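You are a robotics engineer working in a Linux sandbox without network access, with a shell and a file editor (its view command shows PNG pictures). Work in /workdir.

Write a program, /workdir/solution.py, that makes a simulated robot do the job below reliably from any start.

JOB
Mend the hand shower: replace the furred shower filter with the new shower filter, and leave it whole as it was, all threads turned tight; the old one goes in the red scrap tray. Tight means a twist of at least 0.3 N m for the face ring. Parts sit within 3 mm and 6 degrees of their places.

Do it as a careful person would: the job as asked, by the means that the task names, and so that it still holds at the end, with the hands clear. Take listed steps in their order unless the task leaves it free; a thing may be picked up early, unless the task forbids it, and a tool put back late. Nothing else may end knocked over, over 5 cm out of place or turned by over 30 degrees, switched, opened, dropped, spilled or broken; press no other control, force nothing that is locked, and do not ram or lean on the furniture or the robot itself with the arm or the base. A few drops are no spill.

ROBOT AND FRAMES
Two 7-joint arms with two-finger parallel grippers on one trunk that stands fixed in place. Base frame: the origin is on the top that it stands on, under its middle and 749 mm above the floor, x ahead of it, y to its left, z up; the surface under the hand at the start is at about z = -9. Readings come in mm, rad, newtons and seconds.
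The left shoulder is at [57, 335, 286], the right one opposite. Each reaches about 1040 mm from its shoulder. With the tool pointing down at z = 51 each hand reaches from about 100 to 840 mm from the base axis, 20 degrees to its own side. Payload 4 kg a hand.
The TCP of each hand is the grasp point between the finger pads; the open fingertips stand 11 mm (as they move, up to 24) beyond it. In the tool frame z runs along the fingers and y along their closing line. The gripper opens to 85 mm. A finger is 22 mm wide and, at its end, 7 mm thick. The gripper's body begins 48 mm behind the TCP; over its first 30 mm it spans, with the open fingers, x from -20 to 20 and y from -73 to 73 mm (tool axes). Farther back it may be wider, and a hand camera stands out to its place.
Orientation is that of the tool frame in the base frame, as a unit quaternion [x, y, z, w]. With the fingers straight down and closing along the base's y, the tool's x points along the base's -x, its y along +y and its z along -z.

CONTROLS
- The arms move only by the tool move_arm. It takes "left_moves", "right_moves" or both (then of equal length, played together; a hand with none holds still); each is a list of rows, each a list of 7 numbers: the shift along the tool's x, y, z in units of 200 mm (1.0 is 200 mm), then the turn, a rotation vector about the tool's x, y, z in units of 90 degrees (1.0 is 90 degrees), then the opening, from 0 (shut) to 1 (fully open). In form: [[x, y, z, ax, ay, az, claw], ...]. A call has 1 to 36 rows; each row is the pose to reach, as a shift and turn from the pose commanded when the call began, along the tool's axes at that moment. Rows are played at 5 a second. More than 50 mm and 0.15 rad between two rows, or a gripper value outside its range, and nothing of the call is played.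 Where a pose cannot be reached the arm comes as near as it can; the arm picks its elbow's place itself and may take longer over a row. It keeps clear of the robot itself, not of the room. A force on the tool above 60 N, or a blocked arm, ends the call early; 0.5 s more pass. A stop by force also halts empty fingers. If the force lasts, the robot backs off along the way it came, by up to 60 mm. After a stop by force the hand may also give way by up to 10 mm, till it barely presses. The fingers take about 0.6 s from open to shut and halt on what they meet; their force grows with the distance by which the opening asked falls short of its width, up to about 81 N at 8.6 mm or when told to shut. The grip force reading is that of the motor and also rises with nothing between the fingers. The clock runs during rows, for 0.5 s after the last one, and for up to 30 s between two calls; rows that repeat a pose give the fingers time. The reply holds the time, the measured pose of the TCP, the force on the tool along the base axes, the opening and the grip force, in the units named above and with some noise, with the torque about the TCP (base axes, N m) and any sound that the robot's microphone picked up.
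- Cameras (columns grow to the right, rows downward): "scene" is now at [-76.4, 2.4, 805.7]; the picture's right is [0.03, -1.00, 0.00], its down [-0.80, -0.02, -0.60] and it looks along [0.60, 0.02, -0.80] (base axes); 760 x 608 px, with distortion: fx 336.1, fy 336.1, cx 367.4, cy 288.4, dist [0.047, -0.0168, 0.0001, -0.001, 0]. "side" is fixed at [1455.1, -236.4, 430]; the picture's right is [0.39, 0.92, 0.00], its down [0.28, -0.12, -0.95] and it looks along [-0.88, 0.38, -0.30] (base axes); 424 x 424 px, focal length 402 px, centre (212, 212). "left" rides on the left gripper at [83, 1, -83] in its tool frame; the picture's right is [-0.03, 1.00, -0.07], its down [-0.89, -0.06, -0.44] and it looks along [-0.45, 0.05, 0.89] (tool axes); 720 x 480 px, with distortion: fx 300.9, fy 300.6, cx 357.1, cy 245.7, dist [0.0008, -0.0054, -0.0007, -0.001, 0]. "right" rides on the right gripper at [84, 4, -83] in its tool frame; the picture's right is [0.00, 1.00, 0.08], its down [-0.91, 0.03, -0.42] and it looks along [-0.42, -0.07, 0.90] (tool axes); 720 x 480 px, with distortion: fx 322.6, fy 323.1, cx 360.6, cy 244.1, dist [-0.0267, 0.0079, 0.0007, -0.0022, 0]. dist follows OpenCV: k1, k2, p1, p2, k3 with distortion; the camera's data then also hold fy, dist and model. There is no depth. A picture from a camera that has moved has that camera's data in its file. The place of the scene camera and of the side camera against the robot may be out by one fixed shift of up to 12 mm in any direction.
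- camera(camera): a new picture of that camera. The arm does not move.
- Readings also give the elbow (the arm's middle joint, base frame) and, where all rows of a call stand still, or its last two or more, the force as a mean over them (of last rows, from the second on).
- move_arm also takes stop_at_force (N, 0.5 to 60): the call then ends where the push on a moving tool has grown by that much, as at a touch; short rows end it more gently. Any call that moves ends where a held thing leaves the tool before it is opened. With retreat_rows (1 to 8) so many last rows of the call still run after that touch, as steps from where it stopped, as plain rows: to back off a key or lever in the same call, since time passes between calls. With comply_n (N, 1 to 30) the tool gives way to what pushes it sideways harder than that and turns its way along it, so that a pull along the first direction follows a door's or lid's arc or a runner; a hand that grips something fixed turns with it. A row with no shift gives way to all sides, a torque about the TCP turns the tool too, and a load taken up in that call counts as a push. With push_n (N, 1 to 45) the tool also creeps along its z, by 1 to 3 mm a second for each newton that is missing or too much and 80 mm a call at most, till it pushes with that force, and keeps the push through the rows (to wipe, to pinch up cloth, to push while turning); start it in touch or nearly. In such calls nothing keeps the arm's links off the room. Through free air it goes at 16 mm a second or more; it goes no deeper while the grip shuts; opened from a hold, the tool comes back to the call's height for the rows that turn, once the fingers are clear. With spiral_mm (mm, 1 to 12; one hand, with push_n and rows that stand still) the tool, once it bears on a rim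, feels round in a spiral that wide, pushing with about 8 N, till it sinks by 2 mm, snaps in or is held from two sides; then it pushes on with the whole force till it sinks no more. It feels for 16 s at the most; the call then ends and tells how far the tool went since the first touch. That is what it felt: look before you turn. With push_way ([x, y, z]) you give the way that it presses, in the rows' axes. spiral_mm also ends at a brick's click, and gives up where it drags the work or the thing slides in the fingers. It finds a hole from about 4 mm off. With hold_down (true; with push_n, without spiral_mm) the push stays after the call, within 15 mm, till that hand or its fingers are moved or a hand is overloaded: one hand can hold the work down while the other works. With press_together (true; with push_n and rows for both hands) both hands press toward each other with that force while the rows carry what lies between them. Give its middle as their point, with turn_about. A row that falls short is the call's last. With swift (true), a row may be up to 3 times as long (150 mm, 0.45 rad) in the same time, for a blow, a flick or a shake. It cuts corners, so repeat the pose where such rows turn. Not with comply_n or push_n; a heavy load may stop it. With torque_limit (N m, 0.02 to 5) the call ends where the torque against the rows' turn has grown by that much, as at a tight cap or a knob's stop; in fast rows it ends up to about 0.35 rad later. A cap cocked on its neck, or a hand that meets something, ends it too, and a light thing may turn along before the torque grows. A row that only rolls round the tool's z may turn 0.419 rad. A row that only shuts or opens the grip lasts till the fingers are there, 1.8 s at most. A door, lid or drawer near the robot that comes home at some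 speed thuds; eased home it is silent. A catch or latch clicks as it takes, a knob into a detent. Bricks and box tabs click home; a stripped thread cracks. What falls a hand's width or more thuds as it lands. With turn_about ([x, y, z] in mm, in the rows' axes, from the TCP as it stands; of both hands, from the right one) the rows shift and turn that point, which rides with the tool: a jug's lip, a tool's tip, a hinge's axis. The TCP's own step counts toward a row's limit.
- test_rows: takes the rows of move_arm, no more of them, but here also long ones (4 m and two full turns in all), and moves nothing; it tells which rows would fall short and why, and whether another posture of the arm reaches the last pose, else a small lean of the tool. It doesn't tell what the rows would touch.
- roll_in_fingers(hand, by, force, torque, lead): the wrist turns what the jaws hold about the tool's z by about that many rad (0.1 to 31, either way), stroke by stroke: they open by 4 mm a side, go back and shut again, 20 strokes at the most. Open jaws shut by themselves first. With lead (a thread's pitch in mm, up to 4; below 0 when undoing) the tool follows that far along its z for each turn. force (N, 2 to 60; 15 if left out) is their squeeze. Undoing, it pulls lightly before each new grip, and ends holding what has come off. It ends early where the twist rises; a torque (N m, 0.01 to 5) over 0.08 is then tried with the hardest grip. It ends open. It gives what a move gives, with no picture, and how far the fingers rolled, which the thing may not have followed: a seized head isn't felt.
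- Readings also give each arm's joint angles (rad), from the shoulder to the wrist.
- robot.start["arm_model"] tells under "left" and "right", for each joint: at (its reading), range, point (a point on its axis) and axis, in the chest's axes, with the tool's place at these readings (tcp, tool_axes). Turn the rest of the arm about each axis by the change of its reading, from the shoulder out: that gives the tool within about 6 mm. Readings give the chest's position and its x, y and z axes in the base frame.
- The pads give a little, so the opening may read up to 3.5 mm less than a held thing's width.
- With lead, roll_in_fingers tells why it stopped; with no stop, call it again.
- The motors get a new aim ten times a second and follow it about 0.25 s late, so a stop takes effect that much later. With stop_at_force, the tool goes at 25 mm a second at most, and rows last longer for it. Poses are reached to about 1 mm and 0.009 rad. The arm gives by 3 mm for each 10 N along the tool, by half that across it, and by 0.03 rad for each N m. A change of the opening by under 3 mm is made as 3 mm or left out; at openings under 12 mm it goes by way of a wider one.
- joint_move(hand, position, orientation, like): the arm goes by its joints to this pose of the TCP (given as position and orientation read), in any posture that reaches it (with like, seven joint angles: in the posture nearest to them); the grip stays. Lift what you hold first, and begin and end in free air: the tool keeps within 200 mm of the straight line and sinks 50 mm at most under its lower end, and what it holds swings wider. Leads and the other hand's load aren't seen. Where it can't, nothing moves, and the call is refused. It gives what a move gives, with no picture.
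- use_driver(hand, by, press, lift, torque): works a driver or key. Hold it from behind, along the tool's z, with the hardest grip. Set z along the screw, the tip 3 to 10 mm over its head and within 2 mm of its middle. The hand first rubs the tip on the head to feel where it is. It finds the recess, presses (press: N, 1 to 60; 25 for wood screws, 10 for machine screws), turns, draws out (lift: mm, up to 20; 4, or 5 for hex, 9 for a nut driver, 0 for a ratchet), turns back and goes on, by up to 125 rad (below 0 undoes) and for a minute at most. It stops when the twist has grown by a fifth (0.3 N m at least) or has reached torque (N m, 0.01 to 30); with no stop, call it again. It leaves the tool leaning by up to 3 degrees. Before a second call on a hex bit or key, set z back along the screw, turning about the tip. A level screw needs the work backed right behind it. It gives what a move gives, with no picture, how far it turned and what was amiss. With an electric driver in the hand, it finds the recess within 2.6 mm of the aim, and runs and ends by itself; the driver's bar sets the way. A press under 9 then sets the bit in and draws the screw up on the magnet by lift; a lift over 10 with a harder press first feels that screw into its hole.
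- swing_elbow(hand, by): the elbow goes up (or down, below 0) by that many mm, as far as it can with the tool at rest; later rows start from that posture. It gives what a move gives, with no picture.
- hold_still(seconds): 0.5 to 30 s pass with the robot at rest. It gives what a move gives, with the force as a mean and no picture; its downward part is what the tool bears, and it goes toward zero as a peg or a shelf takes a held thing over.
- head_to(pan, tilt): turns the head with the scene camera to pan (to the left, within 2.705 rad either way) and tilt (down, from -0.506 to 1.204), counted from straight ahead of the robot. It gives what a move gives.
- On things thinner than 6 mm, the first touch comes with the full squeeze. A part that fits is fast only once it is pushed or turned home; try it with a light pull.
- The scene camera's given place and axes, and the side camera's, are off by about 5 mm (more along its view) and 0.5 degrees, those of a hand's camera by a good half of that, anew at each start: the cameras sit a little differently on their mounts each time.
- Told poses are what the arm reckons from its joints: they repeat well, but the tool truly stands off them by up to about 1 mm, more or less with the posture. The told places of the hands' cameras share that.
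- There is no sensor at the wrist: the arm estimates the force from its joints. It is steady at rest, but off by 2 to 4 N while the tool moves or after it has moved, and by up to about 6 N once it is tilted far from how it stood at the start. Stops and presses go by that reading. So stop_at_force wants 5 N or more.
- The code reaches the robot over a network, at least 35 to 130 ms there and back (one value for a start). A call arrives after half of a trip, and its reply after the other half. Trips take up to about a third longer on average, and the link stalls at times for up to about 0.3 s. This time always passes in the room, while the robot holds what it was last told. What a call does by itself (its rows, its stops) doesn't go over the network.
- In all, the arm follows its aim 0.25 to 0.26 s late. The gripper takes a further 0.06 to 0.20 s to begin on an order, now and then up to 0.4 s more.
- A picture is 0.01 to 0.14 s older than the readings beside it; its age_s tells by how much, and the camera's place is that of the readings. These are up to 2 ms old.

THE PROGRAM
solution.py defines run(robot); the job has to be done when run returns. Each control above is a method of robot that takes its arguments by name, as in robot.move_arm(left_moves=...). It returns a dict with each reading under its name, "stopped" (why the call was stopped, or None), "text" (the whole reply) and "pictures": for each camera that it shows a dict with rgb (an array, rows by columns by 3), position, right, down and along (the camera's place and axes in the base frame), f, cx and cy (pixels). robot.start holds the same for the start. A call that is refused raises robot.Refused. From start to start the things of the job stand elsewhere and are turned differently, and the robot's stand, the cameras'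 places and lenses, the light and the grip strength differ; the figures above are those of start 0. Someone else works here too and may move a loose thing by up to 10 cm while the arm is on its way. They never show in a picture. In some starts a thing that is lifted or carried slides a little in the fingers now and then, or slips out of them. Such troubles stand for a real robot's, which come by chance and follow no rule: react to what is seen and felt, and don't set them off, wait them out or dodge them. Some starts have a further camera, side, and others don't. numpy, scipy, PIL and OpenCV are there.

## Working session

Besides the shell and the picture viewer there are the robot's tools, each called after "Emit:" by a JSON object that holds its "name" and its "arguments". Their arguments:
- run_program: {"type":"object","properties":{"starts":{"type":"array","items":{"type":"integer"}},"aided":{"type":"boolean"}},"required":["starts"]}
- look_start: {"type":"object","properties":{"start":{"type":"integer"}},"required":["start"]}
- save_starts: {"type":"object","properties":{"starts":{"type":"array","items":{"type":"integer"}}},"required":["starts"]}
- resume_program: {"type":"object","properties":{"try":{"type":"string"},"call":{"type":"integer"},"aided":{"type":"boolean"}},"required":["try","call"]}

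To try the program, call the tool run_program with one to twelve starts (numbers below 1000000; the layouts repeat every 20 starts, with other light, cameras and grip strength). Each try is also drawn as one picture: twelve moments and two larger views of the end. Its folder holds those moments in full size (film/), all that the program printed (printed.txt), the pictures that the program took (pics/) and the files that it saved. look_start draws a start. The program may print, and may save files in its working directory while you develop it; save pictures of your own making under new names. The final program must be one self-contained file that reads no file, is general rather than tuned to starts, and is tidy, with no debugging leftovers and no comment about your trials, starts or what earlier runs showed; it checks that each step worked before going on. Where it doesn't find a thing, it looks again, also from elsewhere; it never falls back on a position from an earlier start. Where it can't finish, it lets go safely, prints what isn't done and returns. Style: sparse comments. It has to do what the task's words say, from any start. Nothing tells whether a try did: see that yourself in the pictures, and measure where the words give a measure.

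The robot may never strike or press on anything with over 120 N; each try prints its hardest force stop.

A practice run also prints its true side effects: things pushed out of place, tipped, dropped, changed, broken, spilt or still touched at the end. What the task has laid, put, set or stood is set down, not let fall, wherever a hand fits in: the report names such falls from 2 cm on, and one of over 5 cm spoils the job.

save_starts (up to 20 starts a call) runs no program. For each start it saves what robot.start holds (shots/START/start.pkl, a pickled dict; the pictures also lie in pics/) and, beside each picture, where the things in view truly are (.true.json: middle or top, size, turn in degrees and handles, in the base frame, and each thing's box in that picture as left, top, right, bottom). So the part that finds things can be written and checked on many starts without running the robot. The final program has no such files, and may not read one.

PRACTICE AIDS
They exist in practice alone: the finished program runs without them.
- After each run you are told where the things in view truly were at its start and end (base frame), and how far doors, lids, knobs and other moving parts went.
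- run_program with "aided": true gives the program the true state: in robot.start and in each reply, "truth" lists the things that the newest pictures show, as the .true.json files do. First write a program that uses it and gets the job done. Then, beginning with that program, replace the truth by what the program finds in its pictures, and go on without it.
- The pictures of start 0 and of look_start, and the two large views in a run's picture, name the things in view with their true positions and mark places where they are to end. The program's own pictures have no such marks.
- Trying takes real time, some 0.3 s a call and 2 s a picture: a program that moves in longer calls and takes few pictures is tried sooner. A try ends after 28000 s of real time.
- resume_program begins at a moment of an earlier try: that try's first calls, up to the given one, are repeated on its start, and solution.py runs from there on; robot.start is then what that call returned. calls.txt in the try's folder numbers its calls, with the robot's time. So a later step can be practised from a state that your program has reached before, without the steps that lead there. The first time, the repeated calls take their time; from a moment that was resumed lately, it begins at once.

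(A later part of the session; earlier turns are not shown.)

View /workdir/v/a.png

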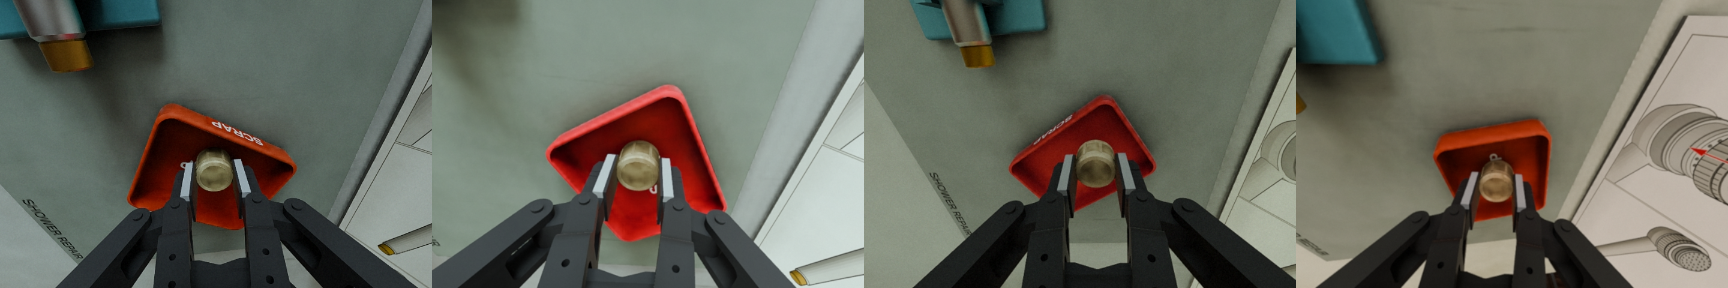

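```bash
cd /workdir && ls -la . src dev && cat src/a_vision.py
```

```text
.:
total 88
drwxr-xr-x  9 agent agent  4096 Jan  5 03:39 .
drwxr-xr-x 22 root  root   4096 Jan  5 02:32 ..
drwxr-xr-x  2 agent agent  4096 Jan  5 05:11 dev
drwxr-xr-x  2 agent agent  4096 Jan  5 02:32 pics
drwxr-xr-x 42 agent agent  4096 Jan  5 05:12 runs
drwxr-xr-x 42 agent agent  4096 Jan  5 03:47 shots
-rw-r--r--  1 agent agent 50133 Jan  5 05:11 solution.py
drwxr-xr-x  2 agent agent  4096 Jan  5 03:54 src
drwxr-xr-x  3 agent agent  4096 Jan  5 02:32 start0
drwxr-xr-x  2 agent agent  4096 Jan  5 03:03 v

dev:
total 96
drwxr-xr-x 2 agent agent 4096 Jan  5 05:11 .
drwxr-xr-x 9 agent agent 4096 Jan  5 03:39 ..
-rw-r--r-- 1 agent agent 2794 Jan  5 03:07 base.py
-rwxr-xr-x 1 agent agent  153 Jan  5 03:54 build.sh
-rw-r--r-- 1 agent agent 1277 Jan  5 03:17 cam.py
-rw-r--r-- 1 agent agent  901 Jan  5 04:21 cases.py
-rw-r--r-- 1 agent agent  866 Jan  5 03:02 e1.py
-rw-r--r-- 1 agent agent 1471 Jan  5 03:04 e2.py
-rw-r--r-- 1 agent agent 1069 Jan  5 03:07 e3.py
-rw-r--r-- 1 agent agent 1434 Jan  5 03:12 e4.py
-rw-r--r-- 1 agent agent 1223 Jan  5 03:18 e5.py
-rw-r--r-- 1 agent agent 1880 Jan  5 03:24 e6.py
-rw-r--r-- 1 agent agent 1321 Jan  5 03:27 e7.py
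-rw-r--r-- 1 agent agent  612 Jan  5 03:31 e8.py
-rw-r--r-- 1 agent agent  176 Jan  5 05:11 ed.py
-rw-r--r-- 1 agent agent 4073 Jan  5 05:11 log.py
-rw-r--r-- 1 agent agent  844 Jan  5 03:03 mont.py
-rw-r--r-- 1 agent agent  437 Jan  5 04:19 pic.py
-rwxr-xr-x 1 agent agent  253 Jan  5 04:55 show.sh
-rw-r--r-- 1 agent agent 1142 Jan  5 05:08 slides.py
-rw-r--r-- 1 agent agent  560 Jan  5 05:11 state.py
-rw-r--r-- 1 agent agent 1027 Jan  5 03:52 t2.py
-rw-r--r-- 1 agent agent 1081 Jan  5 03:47 t_coarse.py
-rw-r--r-- 1 agent agent  581 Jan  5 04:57 x1.py

src:
total 60
drwxr-xr-x 2 agent agent  4096 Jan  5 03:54 .
drwxr-xr-x 9 agent agent  4096 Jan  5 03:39 ..
-rw-r--r-- 1 agent agent 12882 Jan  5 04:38 a_vision.py
-rw-r--r-- 1 agent agent  8157 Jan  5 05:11 b_arm.py
-rw-r--r-- 1 agent agent 25021 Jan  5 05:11 c_job.py
"""Replace the hand shower's filter: one hand works, the other holds the handle in its cradle."""
from contextlib import suppress
from dataclasses import dataclass
from itertools import chain, product

import cv2
import numpy as np
from scipy.optimize import least_squares
from scipy.spatial import cKDTree
from scipy.spatial.transform import Rotation

PI = np.pi
UP = np.array([0.0, 0.0, 1.0])

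# The shower's shape in mm at scale 1. Heights count from the top of the board.
FACE_TOP, RING_TOP, FILTER_TOP, NECK_TOP = 60.8, 52.3, 55.4, 44.2
HANDLE_Z, PLATE_TOP, TRAY_RIM, TRAY_FLOOR = 24.5, 11.3, 24.0, 4.0
HANDLE_WIDTH, HANDLE_GRIP = 21.0, 95.0
PLATE_BACK, PLATE_FRONT, PLATE_SIDE, HANDLE_END = 43.0, 157.0, 41.5, 176.0
DOT_STEP = 5.74
DOTS = np.array([[k * DOT_STEP * np.cos(a), k * DOT_STEP * np.sin(a), 0.0]
                 for k in (1, 2, 3) for a in np.arange(6 * k) * PI / (3 * k)])
RING_EDGES, FILTER_EDGES, SOCKET_EDGES = (21.7, 27.3), (10.65, 13.7), (14.7, 24.2)


def unit(angle):
    return np.array([np.cos(angle), np.sin(angle), 0.0])


def heading(v):
    return float(np.arctan2(v[1], v[0]))


def wrap(angle, period=2 * PI):
    return (angle + period / 2) % period - period / 2


def turn(vector):
    return Rotation.from_rotvec(vector).as_matrix()


def at(point, z):
    return np.array([point[0], point[1], z], float)


def apart(a, b):
    return float(np.hypot(a[0] - b[0], a[1] - b[1]))


def disc(radius):
    return cv2.getStructuringElement(cv2.MORPH_ELLIPSE, (2 * int(round(radius)) + 1,) * 2)


def blur(image, sigma):
    return cv2.GaussianBlur(image, (0, 0), sigma)


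@dataclass
class Sight:
    """Where a round part's top is, its heading and its axis."""
    top: np.ndarray
    yaw: float = 0.0
    axis: np.ndarray = None
    score: float = 1.0
    model: np.ndarray = None
    pixels: np.ndarray = None

    @property
    def tilt(self):
        return 0.0 if self.axis is None else float(np.arccos(np.clip(self.axis[2], -1, 1)))


class View:
    """A picture with its camera; mount is a correction (shift, turn) in the camera's axes."""

    def __init__(self, picture, mount=None):
        self.picture = picture
        self.rgb = picture["rgb"]
        self.origin = np.array(picture["position"], float)
        self.axes = np.column_stack([picture[k] for k in ("right", "down", "along")])
        if mount is not None:
            self.origin = self.origin + self.axes @ mount[:3]
            self.axes = self.axes @ turn(mount[3:])
        self.focal = np.array([picture["f"], picture.get("fy", picture["f"])], float)
        self.centre = np.array([picture["cx"], picture["cy"]], float)
        self.dist = np.array(picture.get("dist", np.zeros(5)), float)

    def distort(self, q):
        k1, k2, p1, p2, k3 = self.dist
        x, y = q[..., 0], q[..., 1]
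        r = np.minimum(x * x + y * y, 3.0)
        g = 1 + r * (k1 + r * (k2 + r * k3))
        return np.stack([x * g + 2 * p1 * x * y + p2 * (r + 2 * x * x),
                         y * g + p1 * (r + 2 * y * y) + 2 * p2 * x * y], -1)

    def project(self, points):
        c = (np.asarray(points) - self.origin) @ self.axes
        q = np.clip(c[..., :2] / np.maximum(c[..., 2:], 1e-3), -3, 3)
        return self.centre + self.focal * self.distort(q)

    def on_plane(self, pixels, z):
        seen = (np.asarray(pixels, float) - self.centre) / self.focal
        q = seen
        for _ in range(8):
            q = q + seen - self.distort(q)
        rays = np.concatenate([q, np.ones_like(q[..., :1])], -1) @ self.axes.T
        return self.origin + rays * (z - self.origin[2]) / np.minimum(rays[..., 2:], -1e-3)

    def sample(self, points):
        """The colours at a 2-D array of points, and which of them lie in the picture."""
        m = self.project(points).astype(np.float32)
        h, w = self.rgb.shape[:2]
        valid = (m[..., 0] > 1) & (m[..., 0] < w - 2) & (m[..., 1] > 1) & (m[..., 1] < h - 2)
        rgb = cv2.remap(self.rgb.astype(np.float32), m[..., 0], m[..., 1], cv2.INTER_CUBIC,
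                        borderMode=cv2.BORDER_REPLICATE)
        return np.maximum(rgb, 0), valid

    def mm_per_pixel(self, point):
        return float(np.linalg.norm(point - self.origin) / self.focal[0])


class Plan:
    """A view laid flat on the level plane through centre."""

    def __init__(self, view, centre, half, step):
        self.step = step
        self.corner = np.array(centre, float) - [half, half, 0]
        cells = np.arange(int(2 * half / step) + 1)
        self.points = self.point(np.stack(np.meshgrid(cells, cells), -1))
        self.rgb, self.valid = view.sample(self.points)
        self.log = np.log(self.rgb + 12)

    def point(self, cell):
        cell = np.asarray(cell, float) * self.step
        return self.corner + np.concatenate([cell, np.zeros_like(cell[..., :1])], -1)

    def tint(self, weights):
        """A colour contrast, counted from that of the plain surroundings."""
        t = blur(self.log @ np.array(weights, np.float32), 1.0)
        return np.where(self.valid, t - np.median(t[self.valid]), 0) if self.valid.any() else 0 * t

    def blueness(self):
        return self.tint([-1, 0.3, 0.7])

    def redness(self):
        return self.tint([1, -1, 0])

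    def boxes(self, mask, gap):
        """Middle, length, width, heading and filled share of the rectangle round each blob."""
        mask = cv2.morphologyEx(mask.astype(np.uint8), cv2.MORPH_CLOSE, disc(gap / self.step))
        for outline in cv2.findContours(mask, cv2.RETR_EXTERNAL, cv2.CHAIN_APPROX_NONE)[0]:
            middle, (a, b), angle = cv2.minAreaRect(outline)
            if min(a, b) > 3:
                yield (self.point(middle), max(a, b) * self.step, min(a, b) * self.step,
                       np.radians(angle + (90 if b > a else 0)), cv2.contourArea(outline) / (a * b))


def find_cradle(view, near, half):
    """The middle of the shower's head and the heading of its handle; near lies on the board."""
    plan = Plan(view, near + PLATE_TOP * UP, half, max(0.7, half / 350))
    blue, found = plan.blueness(), []
    for level, gap in product((0.15, 0.25, 0.35, 0.5), (3, 18)):
        for middle, length, width, angle, filled in plan.boxes(blue > level, gap):
            if 165 < length < 250 and 65 < width < 115 and filled > 0.35:
                misfit = abs(np.log(length / (PLATE_BACK + PLATE_FRONT))) + abs(np.log(width / (2 * PLATE_SIDE)))
                found.append((misfit, middle, length, angle))
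    if not found:
        return None
    _, middle, length, angle = min(found, key=lambda f: f[0])
    offset = length * (0.5 - PLATE_BACK / (PLATE_BACK + PLATE_FRONT))
    ends = [(at(middle - offset * unit(a), near[2] + FACE_TOP), wrap(a)) for a in (angle, angle + PI)]
    return max(ends, key=lambda end: view.sample((end[0] + DOTS)[None])[0][..., 0].mean())


def find_tray(view, near, half):
    """The middle of the red tray; near lies on the board."""
    plan = Plan(view, near + 0.75 * TRAY_RIM * UP, half, max(0.7, half / 350))
    red, found = np.minimum(plan.redness(), 2 * plan.tint([1, -2, 1]) + 0.5), []
    for level in (0.5, 0.8):
        for middle, length, width, angle, filled in plan.boxes(red > level, 4):
            if 80 < length < 150 and 62 < width < 125 and filled > 0.5:
                found.append(Sight(middle, angle, score=filled))
    return max(found, key=lambda sight: sight.score, default=None)


def dark_spots(view, near, half):
    """Pixels of the small dark spots on a light ground round a point."""
    size = 1 / view.mm_per_pixel(near)
    grey = blur(view.rgb.astype(np.float32).mean(2), max(0.6, 0.3 * size))
    ground = cv2.morphologyEx(grey, cv2.MORPH_CLOSE, disc(max(3, 2.3 * size)))
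    depth = (ground - grey) / (ground + 10)
    peaks = (depth > 0.13) & (depth == cv2.dilate(depth, disc(max(2, 1.6 * size)))) & (ground > 45)
    k = max(2, int(round(1.6 * size)))
    rows, cols = np.nonzero(peaks[k:-k, k:-k])
    pixels = np.column_stack([cols, rows]) + k
    pixels = pixels[np.linalg.norm(view.on_plane(pixels, near[2]) - near, axis=1) < half + 25]
    offsets = np.stack(np.meshgrid(*[np.arange(-k, k + 1)] * 2), -1)
    spots = []
    for x, y in pixels:
        weight = np.maximum(depth[y - k:y + k + 1, x - k:x + k + 1] - 0.35 * depth[y, x], 0)
        if weight[1:-1, 1:-1].sum() > 0.8 * weight.sum():
            spots.append([x, y] + np.tensordot(weight, offsets, 2) / weight.sum())
    return np.array(spots).reshape(-1, 2)


def find_face(view, near, half, scale):
    """The pose of the spray face from the pattern of its nozzles."""
    spots = dark_spots(view, near, half)
    if len(spots) < 22:
        return None
    flat = view.on_plane(spots, near[2])[:, :2]
    tree = cKDTree(flat)
    crowded = flat[tree.query(flat, 20)[0][:, -1].argsort()[:60]]
    around = np.stack(np.meshgrid(*[np.arange(-8, 9)] * 2), -1).reshape(-1, 2)
    middles = np.unique((np.round(crowded)[:, None] + around).reshape(-1, 2), axis=0)
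    reach, index = tree.query(middles, min(len(flat), 40))
    best = (-1, None, None)
    for size in np.geomspace(0.7, 1.45, 25):
        order = np.clip(np.round(reach / (size * DOT_STEP)), 1, 3)
        spokes = (flat[index] - middles[:, None]) @ [1, 1j]
        votes = np.exp(-(reach - order * size * DOT_STEP) ** 2 + 6j * order * np.angle(spokes))
        merit = sum(abs((votes * (order == k)).sum(1)) for k in (1, 2, 3))
        if merit.max() > best[0]:
            best = (merit.max(), middles[merit.argmax()], size)
    _, middle, size = best
    yaws = np.arange(-PI / 6, PI / 6, PI / 90)
    patterns = np.array([middle + size * (DOTS @ turn(yaw * UP).T)[:, :2] for yaw in yaws])
    fitting = np.minimum(tree.query(patterns)[0], 2.0).sum(1).argmin()
    top = view.origin + (at(middle, near[2]) - view.origin) * scale / size
    pose = np.array([*top, 0, 0, yaws[fitting]])
    gap, index = tree.query(patterns[fitting])
    good = gap < 2.0
    for _ in range(3):
        if good.sum() < 18:
            return None
        model, pixels = DOTS[good], spots[index[good]]
        pose = least_squares(lambda p: (view.project(p[:3] + scale * model @ turn(p[3:]).T) - pixels).ravel(),
                             pose, loss="soft_l1", f_scale=0.4, x_scale=[1, 1, 1, 0.05, 0.05, 0.05]).x
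        gap, index = cKDTree(spots).query(view.project(pose[:3] + scale * DOTS @ turn(pose[3:]).T))
        good = gap < max(0.8, 0.5 / view.mm_per_pixel(near))
    if good.sum() < 26:
        return None
    axes = turn(pose[3:])
    return Sight(pose[:3], heading(axes[:, 0]), axes[:, 2], good.mean(), DOTS[good], spots[index[good]])


def edge_field(plan):
    """Edge directions as doubled angles; every clear edge counts about the same."""
    image = blur(np.sqrt(plan.rgb + 4), 1.2)
    g = cv2.Sobel(image, cv2.CV_32F, 1, 0) + 1j * cv2.Sobel(image, cv2.CV_32F, 0, 1)
    return np.where(plan.valid, (g * g).sum(2) / ((abs(g) ** 2).sum(2) + 1.0), 0)


def circle_scores(plan, radii):
    """For each cell, how well circles of these radii round it follow the edges."""
    reach = int(max(radii) / plan.step) + 4
    x, y = np.meshgrid(*[np.arange(-reach, reach + 1)] * 2)
    weight = 0
    for radius in radii:
        band = np.exp(-0.5 * ((np.hypot(x, y) - radius / plan.step) / 0.8) ** 2)
        weight = weight + band / band.sum() / len(radii)
    kernel, field = weight * np.exp(2j * np.arctan2(y, x)), edge_field(plan)
    return sum(cv2.filter2D(np.float32(part(field)), -1, np.float32(part(kernel)), borderType=cv2.BORDER_CONSTANT)
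               for part in (np.real, np.imag))


def find_circles(view, near, half, radii, allowed=None):
    """The best place, at the height of near, for level circles round one middle."""
    plan = Plan(view, near, half + max(radii) + 3, max(0.25, 0.7 * view.mm_per_pixel(near)))
    if plan.valid.mean() < 0.1:
        return Sight(near, score=0.0)
    scores = circle_scores(plan, radii)
    inside = np.linalg.norm(plan.points - near, axis=2) <= half
    if allowed is not None:
        inside &= allowed(plan.points)
    y, x = np.unravel_index(np.where(inside, scores, -1).argmax(), scores.shape)
    if not inside[y, x]:
        return Sight(near, score=0.0)
    cell = [c + np.clip(0.5 * (a - d) / min(a - 2 * b + d, -1e-6), -1, 1)
            for c, (a, b, d) in ((x, scores[y, x - 1:x + 2]), (y, scores[y - 1:y + 2, x]))]
    return Sight(plan.point(cell), score=float(scores[y, x]))


def round_samples(view, top, radii):
    angles = np.arange(48) * PI / 24
    rim = np.stack([np.cos(angles), np.sin(angles), 0 * angles], -1)
    return angles, view.sample(top + np.asarray(radii)[:, None, None] * rim)[0]


def cross_heading(view, top, scale):
    """The heading of the dark cross on the filter's top."""
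    angles, rgb = round_samples(view, top, np.linspace(4, 9, 8) * scale)
    return float(np.angle(-rgb.mean((0, 2)) @ np.exp(4j * angles)) / 4)
```

```bash
cd /workdir && cat src/b_arm.py
```

```text
DOWN = np.diag([-1.0, 1.0, -1.0])
EASY_POSTURE = [-0.45, 0.4, -0.45, 1.3, 0.2, 1.5]
WRIST_LENGTH, ARM_SPAN, ROLL_RANGE = 310.0, 705.0, 2.75
TRAVEL_Z = 320.0
STILL = [(0 * UP, 0 * UP)] * 3


class Failed(Exception):
    """The job cannot go on."""


class Mishap(Failed):
    """Something went wrong that another try can mend."""


def tip_length(opening):
    """How far the fingertips stand beyond the TCP."""
    return float(np.sqrt(57.15 ** 2 - (opening / 2 - 5.8) ** 2) - 32.8)


def attitude(yaw, lean=(0, 0, 0)):
    return turn(lean) @ turn(yaw * UP) @ DOWN


def lean_onto(axis):
    """The rotation vector that tips the vertical onto axis."""
    hinge = np.cross(UP, axis)
    size = np.linalg.norm(hinge)
    return hinge * np.arctan2(size, axis[2]) / max(size, 1e-9)


class Arm:
    """One arm. Its tool points down, is turned by yaw about the vertical and then leant."""

    def __init__(self, robot, hand, readings):
        self.robot, self.hand, self.readings = robot, hand, readings
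        self.side = 1 if hand == "left" else -1
        self.shoulder = np.array([57.0, 335.0 * self.side, 286.0])
        self.rest = np.array([500.0, 400.0 * self.side, TRAVEL_Z])
        self.asked = min(self.opening, 85.0)
        self.stiffness = 6.0
        self.mount = self.load = None

    def read(self, name):
        return np.array(self.readings[f"{self.hand}_{name}"], float)

    @property
    def position(self):
        return self.read("position")

    @property
    def axes(self):
        return Rotation.from_quat(self.read("orientation")).as_matrix()

    @property
    def opening(self):
        return float(self.read("opening"))

    @property
    def roll(self):
        return float(self.read("joint angles")[6])

    @property
    def lean(self):
        return lean_onto(-self.axes[:, 2])

    @property
    def yaw(self):
        return heading((turn(-self.lean) @ self.axes @ DOWN)[:, 0])

    def roll_at(self, point, spin):
        """About where the last joint stands at that point, after a turn by spin."""
        swing = wrap(heading(point - self.shoulder) - heading(self.position - self.shoulder))
        return self.roll + self.side * (swing - spin)

    def spin_to(self, point, yaw, period=2 * PI):
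        """The least turn to yaw, or a whole period from it, that the last joint allows."""
        spins = wrap(yaw - self.yaw, period) + period * np.arange(-6, 7)
        return min(spins, key=lambda s: abs(s) + 30 * max(0.0, abs(self.roll_at(point, s)) - ROLL_RANGE))

    def lean_to_reach(self, point):
        out = unit(heading(point - self.shoulder))
        for angle in np.arange(0, 0.96, 0.05):
            lean = angle * np.cross(out, UP)
            if np.linalg.norm(point + WRIST_LENGTH * turn(lean) @ UP - self.shoulder) < ARM_SPAN:
                return lean
        raise Failed(f"the {self.hand} hand cannot reach {np.round(point)}")

    def play(self, poses, **limits):
        """Play poses given as (shift in mm, turn in rad) in the tool's axes; tell why it stopped."""
        rows = [[*map(float, np.divide(shift, 200)), *map(float, np.divide(rotation, PI / 2)), self.asked / 85]
                for shift, rotation in poses]
        self.readings.update(self.robot.move_arm(**{f"{self.hand}_moves": rows}, **limits))
        if self.load and not self.grips():
            part, self.load = self.load, None
            part.top, part.lost = self.position, True
            raise Mishap(f"the {part.name} slipped out of the fingers")
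        return self.readings["stopped"]

    def line(self, point, spin=0.0, lean=None, step=40.0, **limits):
        """Go straight to a point while turning by spin; tell why it did not get there, if so."""
        lean = self.lean if lean is None else np.asarray(lean, float)
        spare = 0 if limits else 1
        while True:
            start, axes, yaw, leant = self.position, self.axes, self.yaw, self.lean
            count = max(1, int(np.ceil(max(np.linalg.norm(point - start) / step,
                                           (abs(spin) + np.linalg.norm(lean - leant)) / 0.14))))
            shares = np.arange(1, count + 1)[:20] / count
            poses = [(axes.T @ (point - start) * k,
                      Rotation.from_matrix(axes.T @ attitude(yaw + k * spin, leant + k * (lean - leant))).as_rotvec())
                     for k in shares]
            stopped = self.play(poses + poses[-1:], **limits)
            if stopped:
                return stopped
            lag = wrap(yaw + shares[-1] * spin - self.yaw)
            if np.linalg.norm(start + shares[-1] * (point - start) - self.position) > 5 or abs(lag) > 0.1:
                if not spare:
                    return f"it fell short of {np.round(point)}"
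                spare -= 1
            elif shares[-1] == 1:
                return None
            spin = spin * (1 - shares[-1]) + lag

    def go(self, point, yaw=None, lean=None, step=40.0, spin=None):
        """Move through free air; without lean, the tool is as upright as the reach allows."""
        if spin is None:
            spin = self.spin_to(point, self.yaw, 0.3) if yaw is None else self.spin_to(point, yaw)
        stopped = self.line(point, spin, self.lean_to_reach(point) if lean is None else lean, step)
        if stopped:
            raise Mishap(f"the {self.hand} hand did not get there: {stopped}")

    def settle(self, point, yaw, lean=0 * UP):
        """Take out what the last move left over, by halves, since the joints stick a little."""
        for _ in range(4):
            shift, spin, tip = point - self.position, wrap(yaw - self.yaw), lean - self.lean
            if np.linalg.norm(shift * [1, 1, 0.5]) < 0.45 and abs(spin) < 0.02 and np.linalg.norm(tip) < 0.008:
                return
            share = 0.6 if np.linalg.norm(shift) < 3 else 1.0
            self.go(self.position + share * shift, lean=self.lean + share * tip, step=5, spin=share * spin)

    def feel(self, point, force=7.0, step=2.0):
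        """Creep to a point; tell whether the tool met something on the way."""
        return bool(self.line(point, step=step, stop_at_force=force))

    def screw(self, angle, lead, pace, **limits):
        """Turn clockwise about the tool's axis, following a thread."""
        count = int(np.ceil(abs(angle) / pace))
        steps = angle * np.arange(1, count + 1) / count
        return self.play([(a * lead / (2 * PI) * UP, a * UP) for a in steps], **limits)

    def fingers(self, opening):
        self.asked = float(np.clip(opening, 0, 85))
        self.play(STILL)

    def grips(self):
        return self.opening > self.asked + 1.2 and self.read("gripper_force") > 4

    def squeeze(self, width, force, leeway=3.0):
        """Shut on something of this width with about that force; tell whether it is there."""
        self.fingers(width - np.clip(force / self.stiffness + 0.5, 3.6, 8.5))
        if not self.grips() or abs(self.opening - width) > leeway:
            return False
        self.stiffness = self.read("gripper_force") / (self.opening - self.asked)
        return True

    def twist(self):
        """The torque about the vertical, at rest."""
        values = []
        for _ in range(2):
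            self.readings.update(self.robot.hold_still(seconds=0.5))
            values.append(self.read("wrist_torque")[2])
        return float(np.mean(values))

    def rise(self, z, step=40.0):
        if self.position[2] < z - 2:
            self.go(at(self.position, z), lean=self.lean, step=step, spin=0.0)

    def park(self):
        """Go out of the way, into a posture that leaves the shoulder's joints room to turn."""
        self.go(at(self.position, TRAVEL_Z))
        self.go(self.rest)
        if abs(self.read("joint angles")[:3] - EASY_POSTURE[:3]).max() > 0.7:
            self.rise(TRAVEL_Z + 50)
            self.readings.update(self.robot.joint_move(
                hand=self.hand, position=self.position.tolist(), orientation=self.read("orientation").tolist(),
                like=EASY_POSTURE + [self.roll]))

    def look(self):
        return View(self.robot.camera(camera=self.hand)["pictures"][self.hand], self.mount)
```

```bash
cd /workdir && cat src/c_job.py
```

```text
LEAD, FINAL_TWIST, RING_LOOSE = 1.7, 0.85, 3.2
CARRY_HEIGHT = 34.0


@dataclass(eq=False)
class Part:
    """A round part. seat is the height of its top in the shower, clear that of what it has to pass over."""
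    name: str
    width: float
    height: float
    grip_depth: float
    seat: float
    clear: float
    top: np.ndarray = None
    lost: bool = False

    @property
    def hold(self):
        """The TCP's height over the top when the part is gripped."""
        return tip_length(self.width) - self.grip_depth


class Job:
    def __init__(self, robot):
        self.robot = robot
        readings = dict(robot.start)
        self.worker, self.helper = self.arms = [Arm(robot, hand, readings) for hand in ("left", "right")]
        self.ring, self.face, self.old, self.new = self.parts = (
            Part("face ring", 55.2, 16.3, 12.0, RING_TOP, FACE_TOP),
            Part("spray face", 43.0, 16.6, 10.0, FACE_TOP, FILTER_TOP),
            Part("furred filter", 27.4, 21.1, 8.5, FILTER_TOP, NECK_TOP),
            Part("new filter", 27.4, 21.1, 8.5, FILTER_TOP, NECK_TOP))
        self.board, self.scale = 0.0, 1.0
        self.head = self.along = self.face_yaw = self.tray = self.spot = self.in_hand = None
        self.handle_held = False

    def level(self, height):
        return self.board + height * self.scale

    @property
    def hover(self):
        return self.level(FACE_TOP) + 38

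    def beside_head(self, ahead, left, z):
        return at(self.head + ahead * unit(self.along) + left * unit(self.along + PI / 2), z)

    def from_cradle(self, points):
        """The level distance from the cradle and the shower on it."""
        ahead, left = ((points - self.head) @ unit(self.along + a) for a in (0, PI / 2))
        s = self.scale
        return np.hypot(np.maximum(np.maximum(-PLATE_BACK * s - ahead, ahead - HANDLE_END * s), 0),
                        np.maximum(abs(left) - PLATE_SIDE * s, 0))

    def room(self, points, but):
        """The level distance from all that is known to lie on the board, but one part."""
        others = [(part.top, part.width / 2 + 2) for part in self.parts if part is not but and not part.lost]
        gaps = [np.linalg.norm((points - top)[..., :2], axis=-1) - radius for top, radius in others]
        return np.min([self.from_cradle(points), *gaps], axis=0)

    def laid_on(self, part):
        """Where a part's top is when it lies loose in its place."""
        return at(self.head, part.seat + RING_LOOSE * (part is self.ring))

    def on_head(self, part):
        return apart(part.top, self.head) < 6

    def in_tray(self, part):
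        return apart(part.top, self.tray.top) < 47

    # Looking

    def scene_views(self):
        for aim in (None, (0.0, 1.0), (0.6, 1.0), (-0.6, 1.0)):
            if aim:
                self.robot.head_to(pan=aim[0], tilt=aim[1])
            yield View(self.robot.camera(camera="scene")["pictures"]["scene"])

    def survey(self):
        for arm in self.arms:
            arm.park()
        middle, cradle = np.array([480.0, 0.0, 0.0]), None
        for view in self.scene_views():
            cradle = cradle or find_cradle(view, middle, 520)
            self.tray = self.tray or find_tray(view, middle, 520)
            if cradle and self.tray:
                break
        else:
            raise Failed("the shower or the scrap tray is not in sight")
        self.head, self.along = cradle
        if abs(np.sin(self.along)) > 0.45:
            order = sorted(self.arms, key=lambda arm: arm.side * np.sin(self.along))
        else:
            order = sorted(self.arms, key=lambda arm: apart(arm.shoulder, self.tray.top))
        self.worker, self.helper = order
        self.measure()

    def measure(self):
        """Find the head exactly, and with it how the worker's camera sits on its mount."""
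        arm, shots = self.worker, []

        def shoot(half):
            view = arm.look()
            sight = find_face(view, self.head, half, self.scale)
            if sight:
                shots.append((view.picture, sight))
                self.calibrate(shots)
            return sight

        arm.go(at(self.head, TRAVEL_Z), self.along)
        for ahead, left, z in ((40, 0, 190), (0, 0, 160), (40, 40, 160), (40, -40, 160)):
            arm.go(self.beside_head(ahead, left, z), self.along)
            if shoot(60):
                break
        else:
            raise Failed("the spray face is not in sight")
        arm.go(self.head + 65 * UP, self.along)
        shoot(20)
        over = self.head + 40 * UP
        for roll in np.sign(arm.roll) * np.array([2.0, 0.65, -0.65, -2.0]):
            arm.go(over, spin=arm.side * (arm.roll - roll))
            shoot(15)
        if len(shots) < 4:
            raise Failed("the spray face could not be measured")
        arm.fingers(15)
        arm.settle(self.head + 36 * UP, arm.yaw)
        if not arm.feel(self.head + 12 * UP, 6, 1.5):
            raise Failed("the spray face was not felt where it was seen")
        self.calibrate(shots, arm.position[2] - tip_length(15))
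        arm.rise(self.head[2] + 40)
        self.board = self.head[2] - FACE_TOP * self.scale
        cradle = find_cradle(View(shots[0][0], arm.mount), self.beside_head(55, 0, self.board), 170)
        if cradle and abs(wrap(cradle[1] - self.along)) < 0.1:
            self.along = cradle[1]
        if abs(wrap(self.face_yaw - self.along, PI / 3)) < 0.05:
            self.along += wrap(self.face_yaw - self.along, PI / 3)
        for part in self.parts:
            part.width, part.height = part.width * self.scale, part.height * self.scale
            part.seat, part.clear = self.level(part.seat), self.level(part.clear)
            part.top = at(self.head, part.seat)
        self.new.top, self.new.lost = self.beside_head(-90, 20, self.board), True

    def calibrate(self, shots, touched=None):
        def misfit(p):
            errors = [p[:3] / 3, p[3:6] / 0.005, [(p[10] - 1) / 0.04]]
            if touched is not None:
                errors.append([(p[8] - touched) / 0.05])
            for picture, sight in shots:
                yaw = sight.yaw + wrap(p[9] - sight.yaw, PI / 3)
                dots = p[6:9] + p[10] * sight.model @ turn(yaw * UP).T
                errors.append((View(picture, p[:6]).project(dots) - sight.pixels).ravel() / 0.7)
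            return np.concatenate(errors)

        first = shots[0][1]
        p = least_squares(misfit, [0, 0, 0, 0, 0, 0, *first.top, first.yaw, 1], x_scale="jac").x
        self.worker.mount, self.head, self.face_yaw, self.scale = p[:6], p[6:9], p[9], p[10]

    def see(self, part, view, near, half, allowed=None):
        """Look for a part that stands upright with its top at the height of near."""
        if part is self.face:
            sight = find_face(view, near, half, self.scale)
            return sight if sight and apart(sight.top, near) < half and sight.tilt < 0.15 else None
        radii = np.array(RING_EDGES if part is self.ring else FILTER_EDGES) * self.scale
        sight = find_circles(view, near, half, radii, allowed)
        if sight.score < (0.42 if half < 10 else 0.57):
            return None
        if part is not self.ring:
            red, _, blue = round_samples(view, sight.top, [radii.mean()])[1].mean((0, 1))
            if (blue / red if part is self.new else red / blue) < 1.15:
                return None
            sight.yaw = cross_heading(view, sight.top, self.scale) if part is self.new else self.along
        return sight

    def look_over(self, part, near):
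        arm = self.worker
        arm.rise(self.hover)
        arm.asked = part.width + 14
        arm.go(at(near, self.hover), self.along)
        sight = self.see(part, arm.look(), near, 25)
        if sight:
            part.top, part.lost = sight.top, False
        return sight

    def overviews(self, places):
        arm = self.worker
        arm.rise(self.hover + 20)
        for ahead, left in places:
            arm.go(self.beside_head(ahead, left, self.board + 230), self.along)
            yield arm.look()

    def locate(self, part):
        """Look where a part was last seen, then all over the board; the hand ends over it."""
        sight = None if part.lost else self.look_over(part, part.top)
        if not sight and apart(part.top, self.head) < 25:
            sight = self.look_over(part, self.laid_on(part))
        if sight:
            return sight
        part.lost = True
        self.release_handle()
        for view in self.overviews(((-90, 20), (-200, 30), (30, 30), (150, 50), (-90, -50), (-90, 110))):
            sight = self.see(part, view, at(self.worker.position, self.board + part.height), 240,
                             lambda points: self.room(points, part) > part.width / 2 - 5)
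            sight = sight and self.look_over(part, sight.top)
            if sight:
                return sight
        raise Failed(f"the {part.name} is not in sight")

    def find_head(self, uppermost):
        """Follow the head's play in its cradle, by the uppermost part on it or else by its socket."""
        arm = self.worker
        arm.rise(self.hover)
        for aside in (0.0, 0.6, -0.6):
            arm.go(at(self.head, self.hover - 10), self.along + aside)
            if uppermost:
                sight = self.see(uppermost, arm.look(), at(self.head, uppermost.seat), 20)
            else:
                radii = np.array(SOCKET_EDGES) * self.scale
                sight = find_circles(arm.look(), at(self.head, self.level(NECK_TOP)), 12, radii)
            if sight and sight.score > 0.45:
                self.head = at(sight.top, self.head[2])
                return sight
        raise Failed("the shower's head is not as it should be")

    def free_spot(self):
        """A bare place on the board with room for the fingers round it."""
        spots = np.array([self.beside_head(ahead, left, self.board)
                          for ahead in range(-210, -80, 5) for left in range(-60, 121, 5)])
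        for view in self.overviews(((-90, 20), (-140, 40))):
            plan = Plan(view, self.beside_head(-140, 30, self.board), 220, 1.0)
            smooth = blur(plan.log, 1.5)
            slope = np.hypot(cv2.Sobel(smooth, -1, 1, 0), cv2.Sobel(smooth, -1, 0, 1)).max(2) / 8
            bare = cv2.distanceTransform(np.uint8((slope < 0.03) & plan.valid), cv2.DIST_L2, 5)
            x, y = np.round(spots - plan.corner)[:, :2].astype(int).T
            clear = np.minimum(bare[y, x], self.room(spots, None))
            merit = np.minimum(clear, 62) - 0.1 * np.linalg.norm(spots - self.head, axis=1)
            if clear[merit.argmax()] > 42:
                return spots[merit.argmax()]
        raise Failed("there is no free place on the board")

    def follow_tray(self):
        arm = self.worker
        near = at(self.tray.top, self.board)
        tray = find_tray(arm.look(), near, 190)
        if not tray:
            arm.go(at(arm.position, self.hover + 30), step=25)
            views = chain([arm.look()], self.scene_views())
            tray = next(filter(None, (find_tray(view, near, 190) for view in views)), None)
        if not tray:
            raise Failed("the scrap tray is not in sight")
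        self.tray = tray

    # Handling

    def hold_handle(self):
        if self.handle_held:
            return
        arm, width = self.helper, HANDLE_WIDTH * self.scale
        self.worker.park()
        toward = np.sign((arm.shoulder - self.worker.shoulder) @ unit(self.along + PI / 2))
        lean, yaw = -0.4 * toward * unit(self.along), self.along + PI
        back = turn(lean) @ UP
        goal = self.beside_head(HANDLE_GRIP * self.scale, 0, self.level(HANDLE_Z)) + (tip_length(width) - 3) * back
        arm.asked = width + 11
        arm.go(at(self.head, TRAVEL_Z), yaw)
        self.handle_held = True
        arm.go(goal + 120 * back, yaw, lean)
        arm.go(goal + 25 * back, yaw, lean)
        arm.settle(goal + 25 * back, yaw, lean)
        arm.feel(goal, 8, 4)
        if not arm.squeeze(width, 38):
            raise Mishap("the handle could not be gripped")
        self.worker.go(self.beside_head(-90, 0, TRAVEL_Z), self.along)

    def release_handle(self):
        if not self.handle_held:
            return
        arm, worker = self.helper, self.worker
        if apart(worker.position, self.head) < 60:
            worker.go(self.beside_head(-75, 0, worker.position[2]), self.along)
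        arm.fingers(HANDLE_WIDTH * self.scale + 11)
        arm.go(arm.position - 130 * arm.axes[:, 2], lean=arm.lean, spin=0.0)
        self.handle_held = False
        arm.go(at(arm.position + 0.1 * (arm.shoulder - arm.position), TRAVEL_Z), lean=arm.lean)
        arm.park()

    def grip_yaw(self, part, sight):
        """The heading near the handle's that leaves the open fingers room."""
        first = 0.0 if part is self.ring else sight.yaw - self.along + PI / 12 * (part is not self.face)
        asides = wrap(first, PI / 6) + np.arange(-3, 4) * PI / 6
        if self.on_head(part):
            return self.along + asides[3]
        corners = np.array([[x, y * (part.width / 2 + out), 0] for x, y, out in product((-11, 0, 11), (-1, 1), (7, 15))])
        return self.along + max(asides, key=lambda a: min(
            self.room(part.top + corners @ turn((self.along + a) * UP).T, part).min(), 15) - 2 * abs(a))

    @property
    def load_top(self):
        return self.worker.position + self.worker.axes @ self.in_hand

    def take(self, part, sight):
        """Pick up a part that has just been located, knowing a place where it can be put down."""
        arm = self.worker
        self.spot = part.top
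        if self.on_head(part):
            self.hold_handle()
            self.spot = self.free_spot()
            sight = self.locate(part)
        yaw = self.grip_yaw(part, sight)
        arm.go(at(part.top, self.hover), yaw, 0 * UP)
        if arm.feel(part.top + part.hold * UP, 8, 5):
            raise Mishap(f"the fingers do not get down beside the {part.name}")
        sight = self.see(part, arm.look(), part.top, 5)
        if not sight:
            raise Mishap(f"the {part.name} is no longer where it was seen")
        part.top = sight.top
        arm.settle(part.top + part.hold * UP, yaw)
        sight = arm.squeeze(part.width, 32) and self.see(part, arm.look(), part.top, 5)
        if not sight or apart(sight.top, arm.position) > 2.5:
            raise Mishap(f"the {part.name} could not be gripped")
        self.in_hand = arm.axes.T @ (sight.top - arm.position)
        start = arm.position
        if arm.feel(start + 6 * UP, 20, 2):
            arm.feel(start, 20, 2)
            raise Mishap(f"the {part.name} does not come off")
        arm.load = part

    def carry(self, point, yaw):
        """Take the load to above a point, low over the board and higher only near the cradle."""
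        arm, part = self.worker, self.worker.load
        low, high = (z + part.height + part.hold for z in (self.board + CARRY_HEIGHT, part.clear + 10))
        path = np.linspace(arm.position, point, 50)
        close = path[self.from_cradle(path) < part.width / 2 + 10]
        stops = [at(path[0], low), at(path[-1], low)]
        if len(close):
            up = [stops[0], at(close[0], low)] if apart(close[0], path[0]) else []
            down = [at(close[-1], low), stops[1]] if apart(close[-1], path[-1]) else []
            stops = up + [at(close[0], high), at(close[-1], high)] + down
        arm.go(stops[0], lean=arm.lean, step=10, spin=0.0)
        for stop in stops[1:]:
            arm.go(stop, yaw, step=25)

    def lower(self):
        """Bring the load down until it stands on something."""
        arm = self.worker
        drop = self.load_top[2] - arm.load.height - self.board
        if not arm.feel(arm.position - (drop + 7) * UP, 6, 3):
            raise Mishap(f"nothing was felt under the {arm.load.name}")

    def let_go(self):
        arm = self.worker
        if arm.load:
            arm.load.top, arm.load = self.load_top, None
        if arm.grips():
            arm.fingers(arm.opening + 12)
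        arm.go(arm.position - 25 * arm.axes[:, 2], lean=arm.lean, step=10, spin=0.0)

    def set_aside(self):
        part = self.worker.load
        self.carry(self.spot, self.worker.yaw)
        self.lower()
        self.let_go()
        part.top[2] = self.board + part.height

    def stand_back(self):
        """Put down what is held and take both hands off the work."""
        arm = self.worker
        for put_down in (self.set_aside, self.lower):
            if arm.load:
                with suppress(Failed):
                    put_down()
        if arm.grips():
            self.let_go()
        arm.rise(self.hover)
        self.release_handle()

    # The thread

    def grip_ring(self, roll, raised, force):
        """Take hold of the ring on the head, with the last joint wound to roll."""
        arm, ring = self.worker, self.ring
        z = ring.seat + raised + ring.hold
        arm.fingers(ring.width + 14)
        arm.go(at(self.head, max(arm.position[2], z)), spin=arm.side * (arm.roll - roll))
        sight = self.see(self.face, arm.look(), self.head, 6)
        if not sight:
            raise Mishap("the spray face is not seen on the head")
        self.head = at(sight.top, self.head[2])
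        if arm.position[2] > z + 5 and arm.feel(at(self.head, z), 8, 4):
            raise Mishap("the fingers do not get down beside the face ring")
        arm.settle(at(self.head, z), arm.yaw)
        if not arm.squeeze(ring.width, force):
            raise Mishap("the face ring could not be gripped")

    def unscrew(self):
        arm = self.worker
        for stroke in range(5):
            self.grip_ring(arm.side * 1.55, min(stroke * LEAD / 2, RING_LOOSE), 45)
            if arm.screw(-3.1, LEAD, 0.2, torque_limit=2.5):
                raise Mishap("the face ring does not turn")
        self.let_go()
        self.ring.top = self.laid_on(self.ring)

    def pull_tight(self):
        """Turn the ring on in small steps; tell whether it held the final twist."""
        arm = self.worker
        self.grip_ring(0.0, 0.0, 55)
        slack = arm.twist()
        for _ in range(40):
            arm.screw(0.012, LEAD, 0.012)
            if arm.twist() - slack > FINAL_TWIST:
                return True
        return False

    def screw_on(self):
        arm = self.worker
        for stroke in range(9):
            self.grip_ring(-arm.side * 1.55, max(RING_LOOSE - stroke * LEAD / 2, 0.5), 20)
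            arm.play([(0.6 * UP, 0 * UP)])
            if (arm.screw(3.1, LEAD, 0.14, torque_limit=0.45) or stroke == 8) and self.pull_tight():
                self.let_go()
                return
        raise Mishap("the face ring does not take its thread")

    def press(self, part, opening, force):
        """Press on a part on the head with the fingertips; tell how far it stands above its seat."""
        arm = self.worker
        goal = at(self.head, part.seat + tip_length(opening))
        arm.go(at(self.head, self.hover - 10), self.along)
        arm.fingers(opening)
        arm.settle(goal + 13 * UP, self.along)
        felt = arm.feel(goal - (2 + 0.4 * force) * UP, force, 1.5)
        proud = arm.position[2] - goal[2]
        arm.rise(self.hover - 10)
        return proud if felt else np.inf

    # The steps

    def remove(self, part):
        sight = self.locate(part)
        if self.on_head(part):
            if part is self.ring:
                self.unscrew()
            self.take(part, sight)
            self.set_aside()
            if not self.look_over(part, part.top):
                raise Mishap(f"the {part.name} does not lie where it was put")

    def scrap(self, part):
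        arm, sight = self.worker, self.locate(part)
        if self.in_tray(part):
            return
        self.take(part, sight)
        if self.handle_held:
            side = np.sign((self.tray.top - self.head) @ unit(self.along + PI / 2))
            self.carry(self.beside_head(-75, 75 * side, 0), self.along)
            self.release_handle()
        for _ in range(6):
            back = turn(arm.lean_to_reach(self.tray.top + 50 * UP)) @ UP
            self.carry(self.tray.top + (part.hold + part.height / 2) * back, self.along)
            self.follow_tray()
            if apart(self.tray.top, self.load_top) < 12:
                self.lower()
                low = arm.position[2]
                self.follow_tray()
                if apart(self.tray.top, self.load_top) < 22 and arm.position[2] < low + 1:
                    break
        else:
            raise Mishap(f"the {part.name} does not get into the scrap tray")
        self.let_go()
        if not self.look_over(part, at(part.top, self.level(TRAY_FLOOR) + part.height)) or not self.in_tray(part):
            raise Mishap(f"the {part.name} is not seen in the scrap tray")

    def insert(self, part):
        """Set the load onto the head, the way round that its fellow sat."""
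        arm = self.worker
        self.carry(self.head, self.along)
        view, top = arm.look(), self.load_top
        sight = self.see(part, view, top, 6)
        if not sight or apart(sight.top, top) > 3.5 or sight.tilt > 0.06:
            raise Mishap(f"the {part.name} has slid in the fingers")
        top = view.origin + (sight.top - view.origin) * apart(top, view.origin) / apart(sight.top, view.origin)
        self.in_hand = arm.axes.T @ (top - arm.position)
        yaw = arm.yaw
        if part is self.face:
            yaw += wrap(self.face_yaw - sight.yaw, PI / 3)
        elif part is self.new:
            yaw += wrap(self.along - sight.yaw, PI / 2)
        goal = self.laid_on(part) - attitude(yaw) @ self.in_hand
        above = goal + (part.clear + part.height + 5 - self.laid_on(part)[2]) * UP
        arm.go(above, yaw, 0 * UP, 10)
        arm.settle(above, yaw)
        arm.feel(goal - 5 * UP, 8, 2)
        if arm.position[2] > goal[2] + 1.5:
            arm.play(STILL, push_n=8, spiral_mm=3)
        if arm.position[2] > goal[2] + 6:
            raise Mishap(f"the {part.name} does not go into its place")
        self.let_go()
        part.top = self.laid_on(part)

    def straighten_face(self):
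        """Turn the spray face under the loose ring until its nozzles line up with the handle again."""
        arm, face = self.worker, self.face
        for _ in range(3):
            askew = wrap(self.find_head(face).yaw - self.face_yaw, PI / 3)
            if abs(askew) < 0.04:
                return
            goal = at(self.head, face.seat + tip_length(face.width) - 4)
            arm.fingers(face.width + 8)
            arm.settle(goal + 10 * UP, self.along + askew)
            arm.feel(goal, 6)
            if arm.squeeze(face.width, 20):
                arm.screw(askew, 0.0, 0.05, torque_limit=0.5)
            self.let_go()

    def sits_well(self, part):
        if part is self.new:
            self.find_head(part)
            return any(abs(self.press(part, 12, force)) < 1.5 for force in (10, 25, 42))
        if part is self.face:
            sight = self.look_over(part, part.top)
            return bool(sight) and self.on_head(part) and abs(sight.top[2] - part.seat) < 1.5 and sight.tilt < 0.04
        self.straighten_face()
        self.screw_on()
        part.top = at(self.head, part.seat)
        return abs(self.press(part, self.face.width + 4.5, 7)) < 1.5

    def fit(self, part):
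        sight = self.locate(part)
        if self.on_head(part):
            if self.sits_well(part):
                return
            if part is self.ring:
                self.unscrew()
        else:
            self.find_head({self.face: self.new, self.ring: self.face}.get(part))
            sight = self.locate(part)
        self.take(part, sight)
        self.insert(part)
        if not self.sits_well(part):
            raise Mishap(f"the {part.name} does not sit in its place")

    def persist(self, step, part):
        for tries_left in range(6, -1, -1):
            try:
                return step(part)
            except Mishap:
                if not tries_left:
                    raise
                self.stand_back()


def run(robot):
    job = Job(robot)
    steps = [("take the face ring off", job.remove, job.ring),
             ("take the spray face off", job.remove, job.face),
             ("put the furred filter in the scrap tray", job.scrap, job.old),
             ("put the new filter in", job.fit, job.new),
             ("put the spray face back", job.fit, job.face),
             ("screw the face ring on tight", job.fit, job.ring)]
    try:
        job.survey()
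        while steps:
            job.persist(*steps[0][1:])
            steps.pop(0)
        print("The hand shower is mended.")
    except (Failed, robot.Refused) as trouble:
        print(f"Stopped: {trouble}. Not done: {'; '.join(step[0] for step in steps)}.")
    for leave in (job.stand_back, job.worker.park):
        with suppress(Failed, robot.Refused):
            leave()
```

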